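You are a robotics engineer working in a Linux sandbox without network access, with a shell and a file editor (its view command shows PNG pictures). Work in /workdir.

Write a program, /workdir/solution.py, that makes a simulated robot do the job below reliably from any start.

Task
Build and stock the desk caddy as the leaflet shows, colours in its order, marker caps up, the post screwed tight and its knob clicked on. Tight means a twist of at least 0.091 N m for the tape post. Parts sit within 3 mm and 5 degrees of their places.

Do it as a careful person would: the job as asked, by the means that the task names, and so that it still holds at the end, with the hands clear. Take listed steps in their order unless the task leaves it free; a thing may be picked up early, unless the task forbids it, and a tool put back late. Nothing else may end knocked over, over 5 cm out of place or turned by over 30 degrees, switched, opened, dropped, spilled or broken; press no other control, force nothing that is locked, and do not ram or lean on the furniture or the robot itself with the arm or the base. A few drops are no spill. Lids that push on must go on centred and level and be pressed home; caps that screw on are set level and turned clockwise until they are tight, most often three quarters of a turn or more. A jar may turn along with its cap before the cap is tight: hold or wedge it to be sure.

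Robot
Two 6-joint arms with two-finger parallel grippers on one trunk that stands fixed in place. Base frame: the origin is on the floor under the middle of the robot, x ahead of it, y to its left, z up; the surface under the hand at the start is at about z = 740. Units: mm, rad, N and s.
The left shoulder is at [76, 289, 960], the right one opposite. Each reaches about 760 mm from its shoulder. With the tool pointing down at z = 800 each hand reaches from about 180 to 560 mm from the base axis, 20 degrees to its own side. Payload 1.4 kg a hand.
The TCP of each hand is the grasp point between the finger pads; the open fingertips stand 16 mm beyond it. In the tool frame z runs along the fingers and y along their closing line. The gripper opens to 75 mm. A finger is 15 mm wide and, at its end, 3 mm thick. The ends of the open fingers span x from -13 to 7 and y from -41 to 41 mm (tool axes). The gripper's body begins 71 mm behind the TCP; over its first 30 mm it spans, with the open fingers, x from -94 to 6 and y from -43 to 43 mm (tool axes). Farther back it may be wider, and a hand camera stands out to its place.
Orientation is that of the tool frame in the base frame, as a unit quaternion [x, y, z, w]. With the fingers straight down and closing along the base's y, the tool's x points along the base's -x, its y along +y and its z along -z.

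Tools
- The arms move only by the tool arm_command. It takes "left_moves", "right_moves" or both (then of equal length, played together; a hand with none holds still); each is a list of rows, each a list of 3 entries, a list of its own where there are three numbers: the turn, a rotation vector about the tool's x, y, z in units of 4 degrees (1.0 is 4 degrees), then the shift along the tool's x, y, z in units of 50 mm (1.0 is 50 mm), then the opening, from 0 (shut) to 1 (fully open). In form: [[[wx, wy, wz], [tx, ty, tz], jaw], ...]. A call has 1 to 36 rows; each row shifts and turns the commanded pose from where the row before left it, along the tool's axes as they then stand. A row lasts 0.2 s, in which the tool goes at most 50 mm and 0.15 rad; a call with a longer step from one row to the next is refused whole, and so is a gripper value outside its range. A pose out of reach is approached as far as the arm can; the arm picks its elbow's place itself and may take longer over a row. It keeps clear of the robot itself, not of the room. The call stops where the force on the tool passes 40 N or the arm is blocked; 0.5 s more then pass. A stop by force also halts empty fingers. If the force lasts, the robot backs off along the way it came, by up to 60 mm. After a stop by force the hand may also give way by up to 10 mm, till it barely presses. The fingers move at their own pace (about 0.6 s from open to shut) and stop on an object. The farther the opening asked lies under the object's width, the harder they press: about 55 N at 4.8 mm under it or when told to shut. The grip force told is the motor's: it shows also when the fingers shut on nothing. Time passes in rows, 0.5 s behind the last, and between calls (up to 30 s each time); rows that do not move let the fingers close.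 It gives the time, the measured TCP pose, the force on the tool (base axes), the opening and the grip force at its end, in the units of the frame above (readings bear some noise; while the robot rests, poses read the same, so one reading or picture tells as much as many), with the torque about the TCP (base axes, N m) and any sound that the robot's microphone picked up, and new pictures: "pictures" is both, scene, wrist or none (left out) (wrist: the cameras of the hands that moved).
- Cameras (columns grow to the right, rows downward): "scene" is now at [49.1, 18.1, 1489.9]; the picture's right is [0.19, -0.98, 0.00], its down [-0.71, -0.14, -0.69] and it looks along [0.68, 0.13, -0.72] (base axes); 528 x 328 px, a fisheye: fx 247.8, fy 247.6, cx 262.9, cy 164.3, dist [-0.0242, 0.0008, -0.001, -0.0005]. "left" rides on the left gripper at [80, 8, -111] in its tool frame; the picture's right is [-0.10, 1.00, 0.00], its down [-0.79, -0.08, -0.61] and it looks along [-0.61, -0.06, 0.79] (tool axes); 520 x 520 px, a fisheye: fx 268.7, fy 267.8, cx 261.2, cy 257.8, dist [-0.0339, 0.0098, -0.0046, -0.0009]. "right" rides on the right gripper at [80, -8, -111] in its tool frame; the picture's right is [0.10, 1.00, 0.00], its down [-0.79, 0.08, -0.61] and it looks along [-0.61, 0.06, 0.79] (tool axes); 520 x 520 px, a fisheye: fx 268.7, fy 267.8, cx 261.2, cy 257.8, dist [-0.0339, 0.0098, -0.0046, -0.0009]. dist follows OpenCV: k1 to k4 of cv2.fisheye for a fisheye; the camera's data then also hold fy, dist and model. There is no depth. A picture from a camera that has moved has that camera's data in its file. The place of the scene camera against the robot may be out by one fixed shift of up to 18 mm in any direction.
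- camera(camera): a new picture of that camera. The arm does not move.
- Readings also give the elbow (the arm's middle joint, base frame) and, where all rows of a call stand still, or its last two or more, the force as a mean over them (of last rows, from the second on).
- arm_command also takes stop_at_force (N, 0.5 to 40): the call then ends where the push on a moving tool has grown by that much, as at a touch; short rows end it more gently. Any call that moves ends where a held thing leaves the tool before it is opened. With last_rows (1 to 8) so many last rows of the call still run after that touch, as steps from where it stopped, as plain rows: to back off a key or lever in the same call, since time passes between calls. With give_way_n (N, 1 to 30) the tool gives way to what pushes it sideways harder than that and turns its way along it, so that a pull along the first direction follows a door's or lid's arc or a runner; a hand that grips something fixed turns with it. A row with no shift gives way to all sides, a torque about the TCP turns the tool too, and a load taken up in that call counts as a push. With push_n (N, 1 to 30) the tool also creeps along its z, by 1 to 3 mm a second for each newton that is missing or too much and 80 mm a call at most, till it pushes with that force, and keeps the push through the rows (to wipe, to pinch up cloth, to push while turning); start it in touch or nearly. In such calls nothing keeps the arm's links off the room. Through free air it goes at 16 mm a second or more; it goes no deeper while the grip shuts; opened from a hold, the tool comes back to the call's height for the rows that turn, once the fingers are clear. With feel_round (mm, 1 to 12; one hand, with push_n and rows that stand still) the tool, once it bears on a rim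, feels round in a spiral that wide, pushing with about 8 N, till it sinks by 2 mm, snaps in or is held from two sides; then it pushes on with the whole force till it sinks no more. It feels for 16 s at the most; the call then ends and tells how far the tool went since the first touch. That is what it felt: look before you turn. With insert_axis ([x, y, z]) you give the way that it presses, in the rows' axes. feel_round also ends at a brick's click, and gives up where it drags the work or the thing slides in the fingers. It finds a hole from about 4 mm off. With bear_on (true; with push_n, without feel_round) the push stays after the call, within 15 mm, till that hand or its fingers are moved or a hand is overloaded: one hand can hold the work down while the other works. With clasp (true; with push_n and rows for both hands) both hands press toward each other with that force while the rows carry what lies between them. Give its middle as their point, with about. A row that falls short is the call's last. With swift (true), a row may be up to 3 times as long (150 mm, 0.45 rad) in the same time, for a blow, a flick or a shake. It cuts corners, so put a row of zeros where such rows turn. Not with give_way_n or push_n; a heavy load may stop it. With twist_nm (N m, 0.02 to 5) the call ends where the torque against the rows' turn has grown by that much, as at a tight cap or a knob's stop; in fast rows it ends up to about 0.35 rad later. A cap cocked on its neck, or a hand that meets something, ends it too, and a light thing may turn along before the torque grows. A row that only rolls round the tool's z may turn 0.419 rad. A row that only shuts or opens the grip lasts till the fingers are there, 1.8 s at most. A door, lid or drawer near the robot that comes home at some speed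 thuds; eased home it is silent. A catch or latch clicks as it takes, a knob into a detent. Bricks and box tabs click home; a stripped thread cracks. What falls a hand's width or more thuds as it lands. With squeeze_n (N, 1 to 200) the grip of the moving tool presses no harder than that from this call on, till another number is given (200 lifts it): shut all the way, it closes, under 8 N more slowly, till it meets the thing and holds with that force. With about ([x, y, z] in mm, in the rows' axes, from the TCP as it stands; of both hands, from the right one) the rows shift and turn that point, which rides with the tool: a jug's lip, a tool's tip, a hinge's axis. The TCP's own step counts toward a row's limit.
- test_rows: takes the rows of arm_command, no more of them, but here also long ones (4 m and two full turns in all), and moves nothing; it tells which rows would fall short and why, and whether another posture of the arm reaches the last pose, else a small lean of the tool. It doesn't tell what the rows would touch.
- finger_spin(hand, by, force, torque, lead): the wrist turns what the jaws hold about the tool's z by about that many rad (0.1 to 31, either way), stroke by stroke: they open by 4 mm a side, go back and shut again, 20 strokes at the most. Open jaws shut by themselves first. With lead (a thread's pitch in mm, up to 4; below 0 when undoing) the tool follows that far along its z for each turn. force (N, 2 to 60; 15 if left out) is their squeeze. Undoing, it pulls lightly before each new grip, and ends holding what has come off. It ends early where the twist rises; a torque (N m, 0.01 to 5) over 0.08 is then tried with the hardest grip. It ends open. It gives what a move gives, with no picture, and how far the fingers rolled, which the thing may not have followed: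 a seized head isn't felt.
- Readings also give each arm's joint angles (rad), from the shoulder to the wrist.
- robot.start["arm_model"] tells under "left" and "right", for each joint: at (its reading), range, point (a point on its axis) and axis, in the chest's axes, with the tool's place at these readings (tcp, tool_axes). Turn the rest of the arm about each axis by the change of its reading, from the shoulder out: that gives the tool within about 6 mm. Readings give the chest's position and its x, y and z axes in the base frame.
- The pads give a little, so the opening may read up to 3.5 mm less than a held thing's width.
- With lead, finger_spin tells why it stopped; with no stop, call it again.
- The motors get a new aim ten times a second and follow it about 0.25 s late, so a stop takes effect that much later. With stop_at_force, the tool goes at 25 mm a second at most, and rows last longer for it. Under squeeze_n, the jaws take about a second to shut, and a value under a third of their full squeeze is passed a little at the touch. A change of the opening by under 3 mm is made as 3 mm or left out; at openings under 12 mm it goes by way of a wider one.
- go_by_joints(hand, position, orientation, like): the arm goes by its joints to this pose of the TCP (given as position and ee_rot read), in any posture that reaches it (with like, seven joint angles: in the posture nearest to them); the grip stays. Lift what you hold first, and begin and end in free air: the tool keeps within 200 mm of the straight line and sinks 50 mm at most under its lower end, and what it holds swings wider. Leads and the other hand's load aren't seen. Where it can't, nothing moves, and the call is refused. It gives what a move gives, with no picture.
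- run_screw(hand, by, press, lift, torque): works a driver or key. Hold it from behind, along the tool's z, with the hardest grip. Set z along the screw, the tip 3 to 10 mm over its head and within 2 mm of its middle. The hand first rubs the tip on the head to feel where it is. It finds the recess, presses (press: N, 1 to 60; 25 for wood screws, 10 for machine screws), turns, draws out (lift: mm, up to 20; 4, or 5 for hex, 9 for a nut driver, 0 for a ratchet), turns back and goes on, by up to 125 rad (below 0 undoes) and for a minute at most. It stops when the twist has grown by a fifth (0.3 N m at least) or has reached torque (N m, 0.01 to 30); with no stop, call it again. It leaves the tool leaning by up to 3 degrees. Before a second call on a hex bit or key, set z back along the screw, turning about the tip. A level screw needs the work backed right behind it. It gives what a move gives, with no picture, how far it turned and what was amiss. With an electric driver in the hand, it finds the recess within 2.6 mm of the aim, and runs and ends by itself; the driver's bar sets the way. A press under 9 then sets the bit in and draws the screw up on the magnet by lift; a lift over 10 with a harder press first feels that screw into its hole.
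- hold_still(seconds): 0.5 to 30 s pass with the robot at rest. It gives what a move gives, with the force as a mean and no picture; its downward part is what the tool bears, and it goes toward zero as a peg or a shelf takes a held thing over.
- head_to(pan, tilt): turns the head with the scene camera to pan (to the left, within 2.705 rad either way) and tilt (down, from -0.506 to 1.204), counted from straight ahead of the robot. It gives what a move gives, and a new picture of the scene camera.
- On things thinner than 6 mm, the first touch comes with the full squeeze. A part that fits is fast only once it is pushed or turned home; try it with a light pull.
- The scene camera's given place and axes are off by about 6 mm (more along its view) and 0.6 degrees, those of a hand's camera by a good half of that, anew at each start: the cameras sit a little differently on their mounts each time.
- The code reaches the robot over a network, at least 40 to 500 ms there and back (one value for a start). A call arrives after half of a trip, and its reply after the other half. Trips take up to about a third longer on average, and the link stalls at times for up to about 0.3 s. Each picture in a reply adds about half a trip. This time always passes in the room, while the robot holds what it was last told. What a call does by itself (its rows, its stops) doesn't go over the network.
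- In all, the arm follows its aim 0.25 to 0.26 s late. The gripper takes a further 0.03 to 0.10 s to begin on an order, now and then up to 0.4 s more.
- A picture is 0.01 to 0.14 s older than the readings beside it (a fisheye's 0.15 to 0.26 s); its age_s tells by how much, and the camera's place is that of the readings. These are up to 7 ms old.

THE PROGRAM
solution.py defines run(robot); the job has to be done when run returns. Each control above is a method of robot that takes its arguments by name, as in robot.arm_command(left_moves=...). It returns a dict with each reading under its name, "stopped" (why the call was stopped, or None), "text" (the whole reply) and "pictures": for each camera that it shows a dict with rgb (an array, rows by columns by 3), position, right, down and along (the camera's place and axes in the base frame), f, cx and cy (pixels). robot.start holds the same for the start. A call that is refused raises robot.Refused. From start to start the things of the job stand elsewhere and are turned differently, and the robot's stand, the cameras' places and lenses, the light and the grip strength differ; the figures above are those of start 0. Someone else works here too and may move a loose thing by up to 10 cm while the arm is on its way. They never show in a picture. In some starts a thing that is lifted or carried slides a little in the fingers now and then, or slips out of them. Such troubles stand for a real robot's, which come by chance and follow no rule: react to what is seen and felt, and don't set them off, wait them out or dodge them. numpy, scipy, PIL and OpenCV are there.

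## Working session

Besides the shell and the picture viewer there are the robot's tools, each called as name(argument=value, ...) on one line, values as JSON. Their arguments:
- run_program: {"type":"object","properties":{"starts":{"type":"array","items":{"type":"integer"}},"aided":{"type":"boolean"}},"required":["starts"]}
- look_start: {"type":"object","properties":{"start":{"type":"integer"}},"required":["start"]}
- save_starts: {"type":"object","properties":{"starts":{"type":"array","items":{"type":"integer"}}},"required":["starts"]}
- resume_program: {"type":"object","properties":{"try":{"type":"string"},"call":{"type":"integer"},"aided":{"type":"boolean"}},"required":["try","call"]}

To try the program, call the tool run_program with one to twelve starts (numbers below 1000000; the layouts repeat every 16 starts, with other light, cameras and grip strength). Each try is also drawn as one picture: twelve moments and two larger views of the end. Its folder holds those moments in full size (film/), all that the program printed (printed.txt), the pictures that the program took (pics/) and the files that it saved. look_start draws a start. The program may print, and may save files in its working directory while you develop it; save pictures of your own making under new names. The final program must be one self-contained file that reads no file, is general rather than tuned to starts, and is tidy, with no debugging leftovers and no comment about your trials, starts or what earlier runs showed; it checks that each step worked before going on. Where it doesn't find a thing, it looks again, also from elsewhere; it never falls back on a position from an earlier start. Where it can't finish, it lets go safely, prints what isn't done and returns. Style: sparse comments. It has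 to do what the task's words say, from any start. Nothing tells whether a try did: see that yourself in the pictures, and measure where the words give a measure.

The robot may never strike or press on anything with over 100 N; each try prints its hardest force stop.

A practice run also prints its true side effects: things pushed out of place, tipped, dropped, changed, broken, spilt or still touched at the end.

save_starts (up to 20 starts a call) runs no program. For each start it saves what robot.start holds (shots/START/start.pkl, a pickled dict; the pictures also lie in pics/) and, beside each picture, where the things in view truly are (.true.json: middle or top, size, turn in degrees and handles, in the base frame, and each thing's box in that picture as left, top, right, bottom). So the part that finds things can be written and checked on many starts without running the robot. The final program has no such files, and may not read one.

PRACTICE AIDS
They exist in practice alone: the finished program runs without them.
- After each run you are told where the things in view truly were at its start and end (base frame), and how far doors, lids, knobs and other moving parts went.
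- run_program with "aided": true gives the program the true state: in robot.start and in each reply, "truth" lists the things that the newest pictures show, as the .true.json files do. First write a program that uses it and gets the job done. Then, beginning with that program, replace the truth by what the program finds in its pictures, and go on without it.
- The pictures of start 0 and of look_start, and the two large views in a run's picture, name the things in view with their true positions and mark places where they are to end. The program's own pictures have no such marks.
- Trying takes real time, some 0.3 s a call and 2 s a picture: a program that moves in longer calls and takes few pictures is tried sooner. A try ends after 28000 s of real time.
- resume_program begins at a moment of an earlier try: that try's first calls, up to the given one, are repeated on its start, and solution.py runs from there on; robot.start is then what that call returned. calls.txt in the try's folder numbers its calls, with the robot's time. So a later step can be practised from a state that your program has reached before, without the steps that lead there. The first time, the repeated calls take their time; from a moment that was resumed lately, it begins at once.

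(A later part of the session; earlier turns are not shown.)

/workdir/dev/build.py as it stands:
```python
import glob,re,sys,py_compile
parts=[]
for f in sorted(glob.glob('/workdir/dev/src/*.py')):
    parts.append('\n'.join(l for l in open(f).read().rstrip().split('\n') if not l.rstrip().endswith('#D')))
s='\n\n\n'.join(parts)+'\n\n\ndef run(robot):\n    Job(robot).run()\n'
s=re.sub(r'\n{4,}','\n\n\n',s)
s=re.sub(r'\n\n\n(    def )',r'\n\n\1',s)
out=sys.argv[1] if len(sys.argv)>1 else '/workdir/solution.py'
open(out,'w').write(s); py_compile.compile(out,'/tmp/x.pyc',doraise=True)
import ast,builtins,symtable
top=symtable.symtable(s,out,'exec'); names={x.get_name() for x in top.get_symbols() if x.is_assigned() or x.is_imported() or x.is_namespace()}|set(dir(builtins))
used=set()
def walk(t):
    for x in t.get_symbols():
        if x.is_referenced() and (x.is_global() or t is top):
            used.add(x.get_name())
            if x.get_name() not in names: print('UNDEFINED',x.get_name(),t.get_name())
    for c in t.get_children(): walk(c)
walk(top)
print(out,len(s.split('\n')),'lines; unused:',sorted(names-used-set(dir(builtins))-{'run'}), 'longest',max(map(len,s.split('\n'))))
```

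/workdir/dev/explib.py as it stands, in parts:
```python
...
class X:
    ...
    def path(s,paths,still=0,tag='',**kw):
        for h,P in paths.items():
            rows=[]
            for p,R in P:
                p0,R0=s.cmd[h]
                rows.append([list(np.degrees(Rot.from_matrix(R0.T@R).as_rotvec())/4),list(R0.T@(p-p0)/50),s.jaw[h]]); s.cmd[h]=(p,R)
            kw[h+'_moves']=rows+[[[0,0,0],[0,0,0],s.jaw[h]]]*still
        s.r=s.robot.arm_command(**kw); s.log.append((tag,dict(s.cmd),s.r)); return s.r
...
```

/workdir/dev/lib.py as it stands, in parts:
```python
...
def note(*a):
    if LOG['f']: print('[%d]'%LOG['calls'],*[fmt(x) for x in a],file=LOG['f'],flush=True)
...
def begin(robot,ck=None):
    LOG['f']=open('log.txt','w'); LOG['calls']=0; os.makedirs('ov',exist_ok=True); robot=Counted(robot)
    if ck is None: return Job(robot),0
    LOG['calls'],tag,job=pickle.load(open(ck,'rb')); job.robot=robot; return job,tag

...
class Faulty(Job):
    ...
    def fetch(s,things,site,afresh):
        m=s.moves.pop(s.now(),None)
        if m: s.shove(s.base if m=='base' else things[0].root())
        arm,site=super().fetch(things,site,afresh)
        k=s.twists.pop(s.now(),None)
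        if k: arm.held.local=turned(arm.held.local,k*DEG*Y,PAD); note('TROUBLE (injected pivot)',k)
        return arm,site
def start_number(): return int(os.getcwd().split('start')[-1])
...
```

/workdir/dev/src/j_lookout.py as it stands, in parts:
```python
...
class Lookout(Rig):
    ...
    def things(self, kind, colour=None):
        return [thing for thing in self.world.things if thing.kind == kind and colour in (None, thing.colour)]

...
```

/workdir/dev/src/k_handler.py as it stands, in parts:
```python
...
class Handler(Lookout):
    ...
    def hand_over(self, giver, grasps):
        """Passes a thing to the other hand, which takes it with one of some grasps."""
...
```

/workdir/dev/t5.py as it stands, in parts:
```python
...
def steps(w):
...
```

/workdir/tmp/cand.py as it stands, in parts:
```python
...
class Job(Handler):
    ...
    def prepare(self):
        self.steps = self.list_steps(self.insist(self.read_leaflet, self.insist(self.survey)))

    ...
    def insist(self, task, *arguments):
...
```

```bash
cd /workdir; cat > solution.py <<'EOT'
import sys; sys.path.insert(0,'/workdir/dev')
from lib import *
def run(robot):
    job,first=begin(robot)
    job.prepare()
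    n=start_number()
    if n==436:
        for k in (0,1):
            t=job.things('long wall')[k]; t.local=t.local@END_FOR_END['long wall']; note('TROUBLE (injected flip)',k)
    else:
        def forced():
            if any(a.held for a in job.arms): return
            arm,site=job.fetch(job.things('long wall'),job.steps[0].site,False)
            note('TROUBLE (forced handover)')
            job.hand_over(arm,IN_PASSING['long wall'])
        job.insist(forced)
    job.steps=job.steps[:2]
    job.run()
EOT
sed -n 60,100p dev/lib.py
```

```text
    def __getattr__(s,n):
        def f(**k):
            LOG['calls']+=1; s.last=getattr(s.r,n)(**k)
            if s.last.get('truth') and s.last.get('pictures'):
                with open('truth.pkl','ab') as g: pickle.dump((LOG['calls'],s.last['truth']),g)
            return s.last
        return f
def checkpoint(job,tag):
    r,job.robot=job.robot,None; pickle.dump((LOG['calls'],tag,job),open('ck_%04d.pkl'%LOG['calls'],'wb')); job.robot=r; note('=== checkpoint',tag)
def begin(robot,ck=None):
    LOG['f']=open('log.txt','w'); LOG['calls']=0; os.makedirs('ov',exist_ok=True); robot=Counted(robot)
    if ck is None: return Job(robot),0
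    LOG['calls'],tag,job=pickle.load(open(ck,'rb')); job.robot=robot; return job,tag

ROLL_COLOURS,MEMO_COLOURS,MARKER_COLOURS=(PALETTES[k] for k in('roll','memo','marker'))

# ---- practice-only faults
import traceback
class Faulty(Job):
    drops={}; moves={}; twists={}
    def now(s): return min(i for i in range(99) if i not in s.placed)
    def follow(s,arm,qs,free=True,newtons=0.0):
        if arm.held and traceback.extract_stack()[-2].name=='travel' and s.now() in s.drops:
            k=max(2,int(len(qs)*s.drops.pop(s.now()))); super().follow(arm,qs[:k]); note('TROUBLE (injected drop)',arm.held,arm.held.centre())
            arm.jaw=min(75,arm.width+25); s.play(arm,arm.rows([arm.command]*3),squeeze_n=200); arm.jaw=0; s.play(arm,arm.rows([arm.command]*5),squeeze_n=20); qs=qs[k:]
        return super().follow(arm,qs,free,newtons)
    def shove(s,t):
        rng=np.random.default_rng(s.now()); O=Obstacles(s.arms[0],t.family(),other_arm=False)
        for _ in range(300):
            d=rng.uniform(25,90)*rot(Z,rng.uniform(0,7))@X; T=shifted(turned(t.local,rng.normal()*0.2*Z,t.centre()),d)
            if O.tree.query(apply(T,t.shape.skin))[0].min()>12 and 230<T[0,3]<620: t.local=T; note('TROUBLE (injected move)',t,d); return
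    def fetch(s,things,site,afresh):
        m=s.moves.pop(s.now(),None)
        if m: s.shove(s.base if m=='base' else things[0].root())
        arm,site=super().fetch(things,site,afresh)
        k=s.twists.pop(s.now(),None)
        if k: arm.held.local=turned(arm.held.local,k*DEG*Y,PAD); note('TROUBLE (injected pivot)',k)
        return arm,site
def start_number(): return int(os.getcwd().split('start')[-1])
def faulty(job,drops={},moves={},twists={}):
    job.__class__=Faulty; job.twists=dict(twists); job.drops=dict(drops); job.moves=dict(moves); return job
```

run_program(starts=[436,435,432,420])

```text
start 436: the program ran to its end; ended at 773 s after 272 calls; force stops 0; side effects: none; picture: runs/059_start436/film.png
truly, at the start (base frame, mm): caddy base middle [473.0, 23.0, 753.0], turned -76.0 degrees; long caddy wall middle [305.0, 50.0, 772.0], turned -84.0 degrees; long caddy wall middle [346.0, 55.0, 772.0], turned -84.0 degrees; caddy cross wall middle [499.0, 388.0, 777.0], turned 4.0 degrees; caddy cross wall middle [502.0, 350.0, 777.0], turned 4.0 degrees; caddy cross wall middle [505.0, 312.0, 777.0], turned 4.0 degrees; caddy cross wall middle [507.0, 275.0, 777.0], turned 4.0 degrees; marker plate middle [329.0, 331.0, 748.0], turned -155.0 degrees; red felt marker middle [499.0, -262.0, 805.0], turned -97.0 degrees; blue felt marker middle [511.0, -171.0, 805.0], turned -97.0 degrees; green felt marker middle [505.0, -216.0, 805.0], turned -97.0 degrees; yellow memo block middle [600.0, 333.0, 779.0], turned 58.0 degrees; pink memo block middle [323.0, 201.0, 779.0], turned 88.0 degrees; purple tape roll middle [724.0, -217.0, 747.0], turned 99.0 degrees; orange tape roll middle [375.0, -244.0, 747.0], turned -53.0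 degrees; black tape roll middle [275.0, -138.0, 747.0], turned -121.0 degrees
truly, at the end (base frame, mm): caddy base middle [469.0, 21.0, 753.0], turned -75.0 degrees; long caddy wall middle [484.0, 64.0, 775.0], turned -75.0 degrees; long caddy wall middle [435.0, 51.0, 775.0], turned -75.0 degrees; caddy cross wall middle [499.0, 388.0, 777.0], turned 4.0 degrees; caddy cross wall middle [502.0, 350.0, 777.0], turned 4.0 degrees; caddy cross wall middle [505.0, 312.0, 777.0], turned 4.0 degrees; caddy cross wall middle [507.0, 275.0, 777.0], turned 4.0 degrees; marker plate middle [329.0, 331.0, 748.0], turned -155.0 degrees; red felt marker middle [499.0, -262.0, 805.0], turned -97.0 degrees; blue felt marker middle [511.0, -171.0, 805.0], turned -97.0 degrees; green felt marker middle [505.0, -216.0, 805.0], turned -97.0 degrees; yellow memo block middle [600.0, 333.0, 779.0], turned 58.0 degrees; pink memo block middle [323.0, 201.0, 779.0], turned 88.0 degrees; purple tape roll middle [724.0, -217.0, 747.0], turned 99.0 degrees; orange tape roll middle [375.0, -244.0, 747.0], turned -53.0 degrees; black tape roll middle [275.0, -138.0, 747.0], turned -121.0 degrees
The caddy is built and stocked.

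start 435: the program ran to its end; ended at 362 s after 142 calls; force stops 0; side effects: none; picture: runs/059_start435/film.png
truly, at the start (base frame, mm): caddy base middle [529.0, 76.0, 753.0], turned -104.0 degrees; long caddy wall middle [336.0, 41.0, 772.0], turned -72.0 degrees; long caddy wall middle [376.0, 54.0, 772.0], turned -72.0 degrees; caddy cross wall middle [494.0, 394.0, 777.0], turned 7.0 degrees; caddy cross wall middle [498.0, 357.0, 777.0], turned 7.0 degrees; caddy cross wall middle [503.0, 319.0, 777.0], turned 7.0 degrees; caddy cross wall middle [507.0, 281.0, 777.0], turned 7.0 degrees; marker plate middle [375.0, 381.0, 748.0], turned -77.0 degrees; red felt marker middle [558.0, -209.0, 805.0], turned -93.0 degrees; blue felt marker middle [563.0, -117.0, 805.0], turned -93.0 degrees; green felt marker middle [561.0, -163.0, 805.0], turned -93.0 degrees; yellow memo block middle [542.0, 464.0, 779.0], turned 6.0 degrees; pink memo block middle [390.0, 278.0, 779.0], turned -154.0 degrees; purple tape roll middle [476.0, -136.0, 747.0], turned 105.0 degrees; orange tape roll middle [379.0, -117.0, 747.0], turned 34.0 degrees; black tape roll middle [544.0, -336.0, 747.0], turned -42.0 degrees
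truly, at the end (base frame, mm): caddy base middle [530.0, 77.0, 753.0], turned -104.0 degrees; long caddy wall middle [563.0, 107.0, 775.0], turned -104.0 degrees; long caddy wall middle [514.0, 119.0, 775.0], turned -104.0 degrees; caddy cross wall middle [494.0, 394.0, 777.0], turned 7.0 degrees; caddy cross wall middle [498.0, 357.0, 777.0], turned 7.0 degrees; caddy cross wall middle [503.0, 319.0, 777.0], turned 7.0 degrees; caddy cross wall middle [507.0, 281.0, 777.0], turned 7.0 degrees; marker plate middle [375.0, 381.0, 748.0], turned -77.0 degrees; red felt marker middle [558.0, -209.0, 805.0], turned -93.0 degrees; blue felt marker middle [563.0, -117.0, 805.0], turned -93.0 degrees; green felt marker middle [561.0, -163.0, 805.0], turned -93.0 degrees; yellow memo block middle [542.0, 464.0, 779.0], turned 6.0 degrees; pink memo block middle [390.0, 278.0, 779.0], turned -154.0 degrees; purple tape roll middle [476.0, -136.0, 747.0], turned 105.0 degrees; orange tape roll middle [379.0, -117.0, 747.0], turned 34.0 degrees; black tape roll middle [544.0, -336.0, 747.0], turned -42.0 degrees
The caddy is built and stocked.

start 432: the program ran to its end; ended at 394 s after 150 calls; force stops 0; side effects: none; picture: runs/059_start432/film.png
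truly, at the start (base frame, mm): caddy base middle [405.0, -30.0, 753.0], turned -88.0 degrees; long caddy wall middle [249.0, -30.0, 772.0], turned -103.0 degrees; long caddy wall middle [290.0, -40.0, 772.0], turned -103.0 degrees; caddy cross wall middle [461.0, 276.0, 777.0], turned -4.0 degrees; caddy cross wall middle [458.0, 238.0, 777.0], turned -4.0 degrees; caddy cross wall middle [456.0, 200.0, 777.0], turned -4.0 degrees; caddy cross wall middle [454.0, 162.0, 777.0], turned -4.0 degrees; marker plate middle [402.0, 345.0, 748.0], turned 175.0 degrees; red felt marker middle [480.0, -366.0, 805.0], turned -90.0 degrees; blue felt marker middle [480.0, -274.0, 805.0], turned -90.0 degrees; green felt marker middle [480.0, -320.0, 805.0], turned -90.0 degrees; yellow memo block middle [327.0, -243.0, 779.0], turned 116.0 degrees; pink memo block middle [298.0, 149.0, 779.0], turned -121.0 degrees; purple tape roll middle [397.0, -462.0, 747.0], turned 147.0 degrees; orange tape roll middle [396.0, -242.0, 747.0], turned -128.0 degrees; black tape roll middle [315.0, -467.0, 747.0], turned 156.0 degrees
truly, at the end (base frame, mm): caddy base middle [405.0, -30.0, 753.0], turned -88.0 degrees; long caddy wall middle [429.0, 8.0, 775.0], turned -88.0 degrees; long caddy wall middle [379.0, 6.0, 775.0], turned -88.0 degrees; caddy cross wall middle [461.0, 276.0, 777.0], turned -4.0 degrees; caddy cross wall middle [458.0, 238.0, 777.0], turned -4.0 degrees; caddy cross wall middle [456.0, 200.0, 777.0], turned -4.0 degrees; caddy cross wall middle [454.0, 162.0, 777.0], turned -4.0 degrees; marker plate middle [402.0, 345.0, 748.0], turned 175.0 degrees; red felt marker middle [480.0, -366.0, 805.0], turned -90.0 degrees; blue felt marker middle [480.0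, -274.0, 805.0], turned -90.0 degrees; green felt marker middle [480.0, -320.0, 805.0], turned -90.0 degrees; yellow memo block middle [327.0, -243.0, 779.0], turned 116.0 degrees; pink memo block middle [298.0, 149.0, 779.0], turned -121.0 degrees; purple tape roll middle [397.0, -462.0, 747.0], turned 147.0 degrees; orange tape roll middle [396.0, -242.0, 747.0], turned -128.0 degrees; black tape roll middle [315.0, -467.0, 747.0], turned 156.0 degrees
The caddy is built and stocked.

start 420: the program ran to its end; ended at 398 s after 150 calls; force stops 0; side effects: none; picture: runs/059_start420/film.png
truly, at the start (base frame, mm): caddy base middle [473.0, 23.0, 753.0], turned -76.0 degrees; long caddy wall middle [305.0, 50.0, 772.0], turned -84.0 degrees; long caddy wall middle [346.0, 55.0, 772.0], turned -84.0 degrees; caddy cross wall middle [499.0, 388.0, 777.0], turned 4.0 degrees; caddy cross wall middle [502.0, 351.0, 777.0], turned 4.0 degrees; caddy cross wall middle [504.0, 313.0, 777.0], turned 4.0 degrees; caddy cross wall middle [507.0, 275.0, 777.0], turned 4.0 degrees; marker plate middle [329.0, 331.0, 748.0], turned -155.0 degrees; red felt marker middle [499.0, -262.0, 805.0], turned -97.0 degrees; blue felt marker middle [511.0, -170.0, 805.0], turned -97.0 degrees; green felt marker middle [505.0, -216.0, 805.0], turned -97.0 degrees; yellow memo block middle [600.0, 333.0, 779.0], turned 58.0 degrees; pink memo block middle [323.0, 202.0, 779.0], turned 88.0 degrees; purple tape roll middle [725.0, -216.0, 747.0], turned 99.0 degrees; orange tape roll middle [375.0, -244.0, 747.0], turned -53.0 degrees; black tape roll middle [275.0, -138.0, 747.0], turned -120.0 degrees
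truly, at the end (base frame, mm): caddy base middle [473.0, 22.0, 753.0], turned -76.0 degrees; long caddy wall middle [488.0, 65.0, 775.0], turned -76.0 degrees; long caddy wall middle [440.0, 53.0, 775.0], turned -76.0 degrees; caddy cross wall middle [499.0, 388.0, 777.0], turned 4.0 degrees; caddy cross wall middle [502.0, 351.0, 777.0], turned 4.0 degrees; caddy cross wall middle [504.0, 313.0, 777.0], turned 4.0 degrees; caddy cross wall middle [507.0, 275.0, 777.0], turned 4.0 degrees; marker plate middle [329.0, 331.0, 748.0], turned -155.0 degrees; red felt marker middle [499.0, -262.0, 805.0], turned -97.0 degrees; blue felt marker middle [511.0, -170.0, 805.0], turned -97.0 degrees; green felt marker middle [505.0, -216.0, 805.0], turned -97.0 degrees; yellow memo block middle [600.0, 333.0, 779.0], turned 58.0 degrees; pink memo block middle [323.0, 202.0, 779.0], turned 88.0 degrees; purple tape roll middle [725.0, -216.0, 747.0], turned 99.0 degrees; orange tape roll middle [375.0, -244.0, 747.0], turned -53.0 degrees; black tape roll middle [275.0, -138.0, 747.0], turned -120.0 degrees
The caddy is built and stocked.
```

```bash
cd /workdir; for s in 436 435 432 420; do echo == $s; grep -E "TROUBLE|plan|taken|ends|STOPPED|SHORT" runs/059_start$s/log.txt | cut -c1-150; done
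```

```text
== 436
[33] ends post 58.40 -3.59
[33] ends long wall 12.23 -0.05
[33] ends long wall 24.82 -0.14
[33] TROUBLE (injected flip) 0
[33] TROUBLE (injected flip) 1
[34] plan long wall left -0.07 lean 20.00 (-8.4 0.0 50.4) None HANDOVER
[57]   taken <e0.89 c0.50 s0.41 n142> width 4.30 (-0.8 -0.1 -1.2 -0.0 -1.5 0.2)
[79] TROUBLE the long wall is not down in its groove
[81] STOPPED stopped in row 10 (right hand): the held thing left the tool; the commanded pose is now the measured one
[81] TROUBLE the long wall has slipped out of the hand
[99] ends long wall 49.83 -0.13
[99] plan long wall right -0.11 lean 50.00 (-43.4 0.0 48.3) None HANDOVER
[121]   taken <e0.76 c0.42 s0.64 n242> width 3.90 (0.0 -0.0 -0.5 -0.0 0.2 0.1)
[121] plan long wall left 1.29 lean 19.79 (32.2 0.0 49.8) (314.1 46.0 744.0) 
[135] plan long wall left 1.65 lean 20.00 (0.6 0.0 50.4) None 
[159] ends long wall 3.87 -0.01
[169] ends long wall 15.54 1.49
[170] plan long wall right 0.48 lean 0.00 (3.0 0.0 50.8) None 
[197] ends long wall 0.83 4.80
[205] ends long wall 18.91 -1.02
[205] TROUBLE the long wall does not sit right
[208] plan long wall left 2.15 lean 10.00 (4.2 0.0 50.7) (314.7 46.2 745.0) 
[230] plan long wall right 0.84 lean 0.00 (3.0 0.0 50.8) None 
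[257] ends long wall 12.10 1.28
== 435
[33] ends post 53.53 4.01
[33] ends long wall 13.63 -0.54
[33] ends long wall 32.86 -0.18
[33] plan long wall right 0.83 lean 50.00 (20.4 0.0 48.3) None 
[44] TROUBLE (forced handover)
[57]   taken <e0.93 c0.50 s0.54 n171> width 4.40 (0.5 0.1 -0.7 0.1 -0.0 0.2)
[61] plan long wall left 1.54 lean 69.98 (-83.7 -0.1 24.6) None HANDOVER
[75]   taken <e0.95 c0.50 s0.42 n167> width 4.10 (2.0 -0.1 -1.6 -0.1 -0.1 0.1)
[92] ends long wall -0.26 -1.39
[100] ends long wall 12.58 -0.91
[101] plan long wall left 1.78 lean 0.00 (3.0 0.0 50.8) None 
[125] ends long wall 9.66 -0.14
== 432
[33] ends post 22.58 7.01
[33] ends long wall 12.58 -0.07
[33] ends long wall 17.03 0.41
[33] plan long wall left 1.75 lean 0.00 (-6.0 0.0 50.8) None 
[42] TROUBLE (forced handover)
[56]   taken <e0.85 c0.50 s0.58 n194> width 4.40 (0.1 -0.2 -1.0 0.0 -0.0 0.4)
[63] plan long wall right 2.51 lean 89.80 (83.8 -0.1 22.6) None HANDOVER
[79]   taken <e0.90 c0.75 s0.57 n238> width 4.20 (-0.1 -0.1 0.2 0.1 0.5 0.1)
[96] ends long wall 3.18 0.39
[106] ends long wall 28.60 0.12
[107] plan long wall left 1.80 lean 0.00 (3.0 0.0 50.8) None 
[133] ends long wall 11.06 0.89
== 420
[33] ends post 60.70 -1.25
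[33] ends long wall 16.66 1.97
[33] ends long wall 23.85 0.99
[33] plan long wall left 1.65 lean 20.00 (0.6 0.0 50.4) None 
[43] TROUBLE (forced handover)
[56]   taken <e0.75 c0.50 s0.70 n210> width 4.50 (-1.0 0.4 1.1 -0.7 -4.3 -0.4)
[63] plan long wall right 1.93 lean 90.42 (85.7 -0.3 21.8) None HANDOVER
[78]   taken <e0.82 c0.74 s0.64 n246> width 4.20 (-0.1 0.0 -0.0 0.0 0.2 0.0)
[97] ends long wall 4.32 0.60
[107] ends long wall 17.28 1.36
[108] plan long wall left 1.75 lean 10.00 (1.8 0.0 50.7) None 
[133] ends long wall 6.05 -0.32
```

```bash
cd /workdir; python dev/build.py; python -m pyflakes solution.py 2>/dev/null | head; wc -l solution.py; md5sum solution.py; cp solution.py dev/old/solution_060.py; cp -r dev/src dev/old/src_060; grep -n "#D\|note(\|checkpoint\|open(" solution.py; head -20 solution.py; tail -5 solution.py
```

```text
UNDEFINED self top
/workdir/solution.py 2582 lines; unused: [] longest 161
2581 solution.py
b2774ce3f1c27c734a12910006e7f6cb  solution.py
"""Builds and stocks the desk caddy. Units: mm, rad, N."""
from collections import namedtuple
from contextlib import suppress
from copy import copy
from functools import cache, cached_property
from itertools import permutations, product

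import cv2
import numpy as np
from scipy.linalg import block_diag
from scipy.spatial import ConvexHull, cKDTree
from scipy.spatial.transform import Rotation

# ---------------------------------------------------------------- geometry

X, Y, Z = np.eye(3)
DEG = np.pi / 180


def rot(axis, angle):
        return steps + [Step("marker", colour, at(PLATE_X + x, 0, BASE_TOP, (60.5, "xy")), self.stand_in) for colour, x in zip(order["marker"], HOLES)]


def run(robot):
    Job(robot).run()
```

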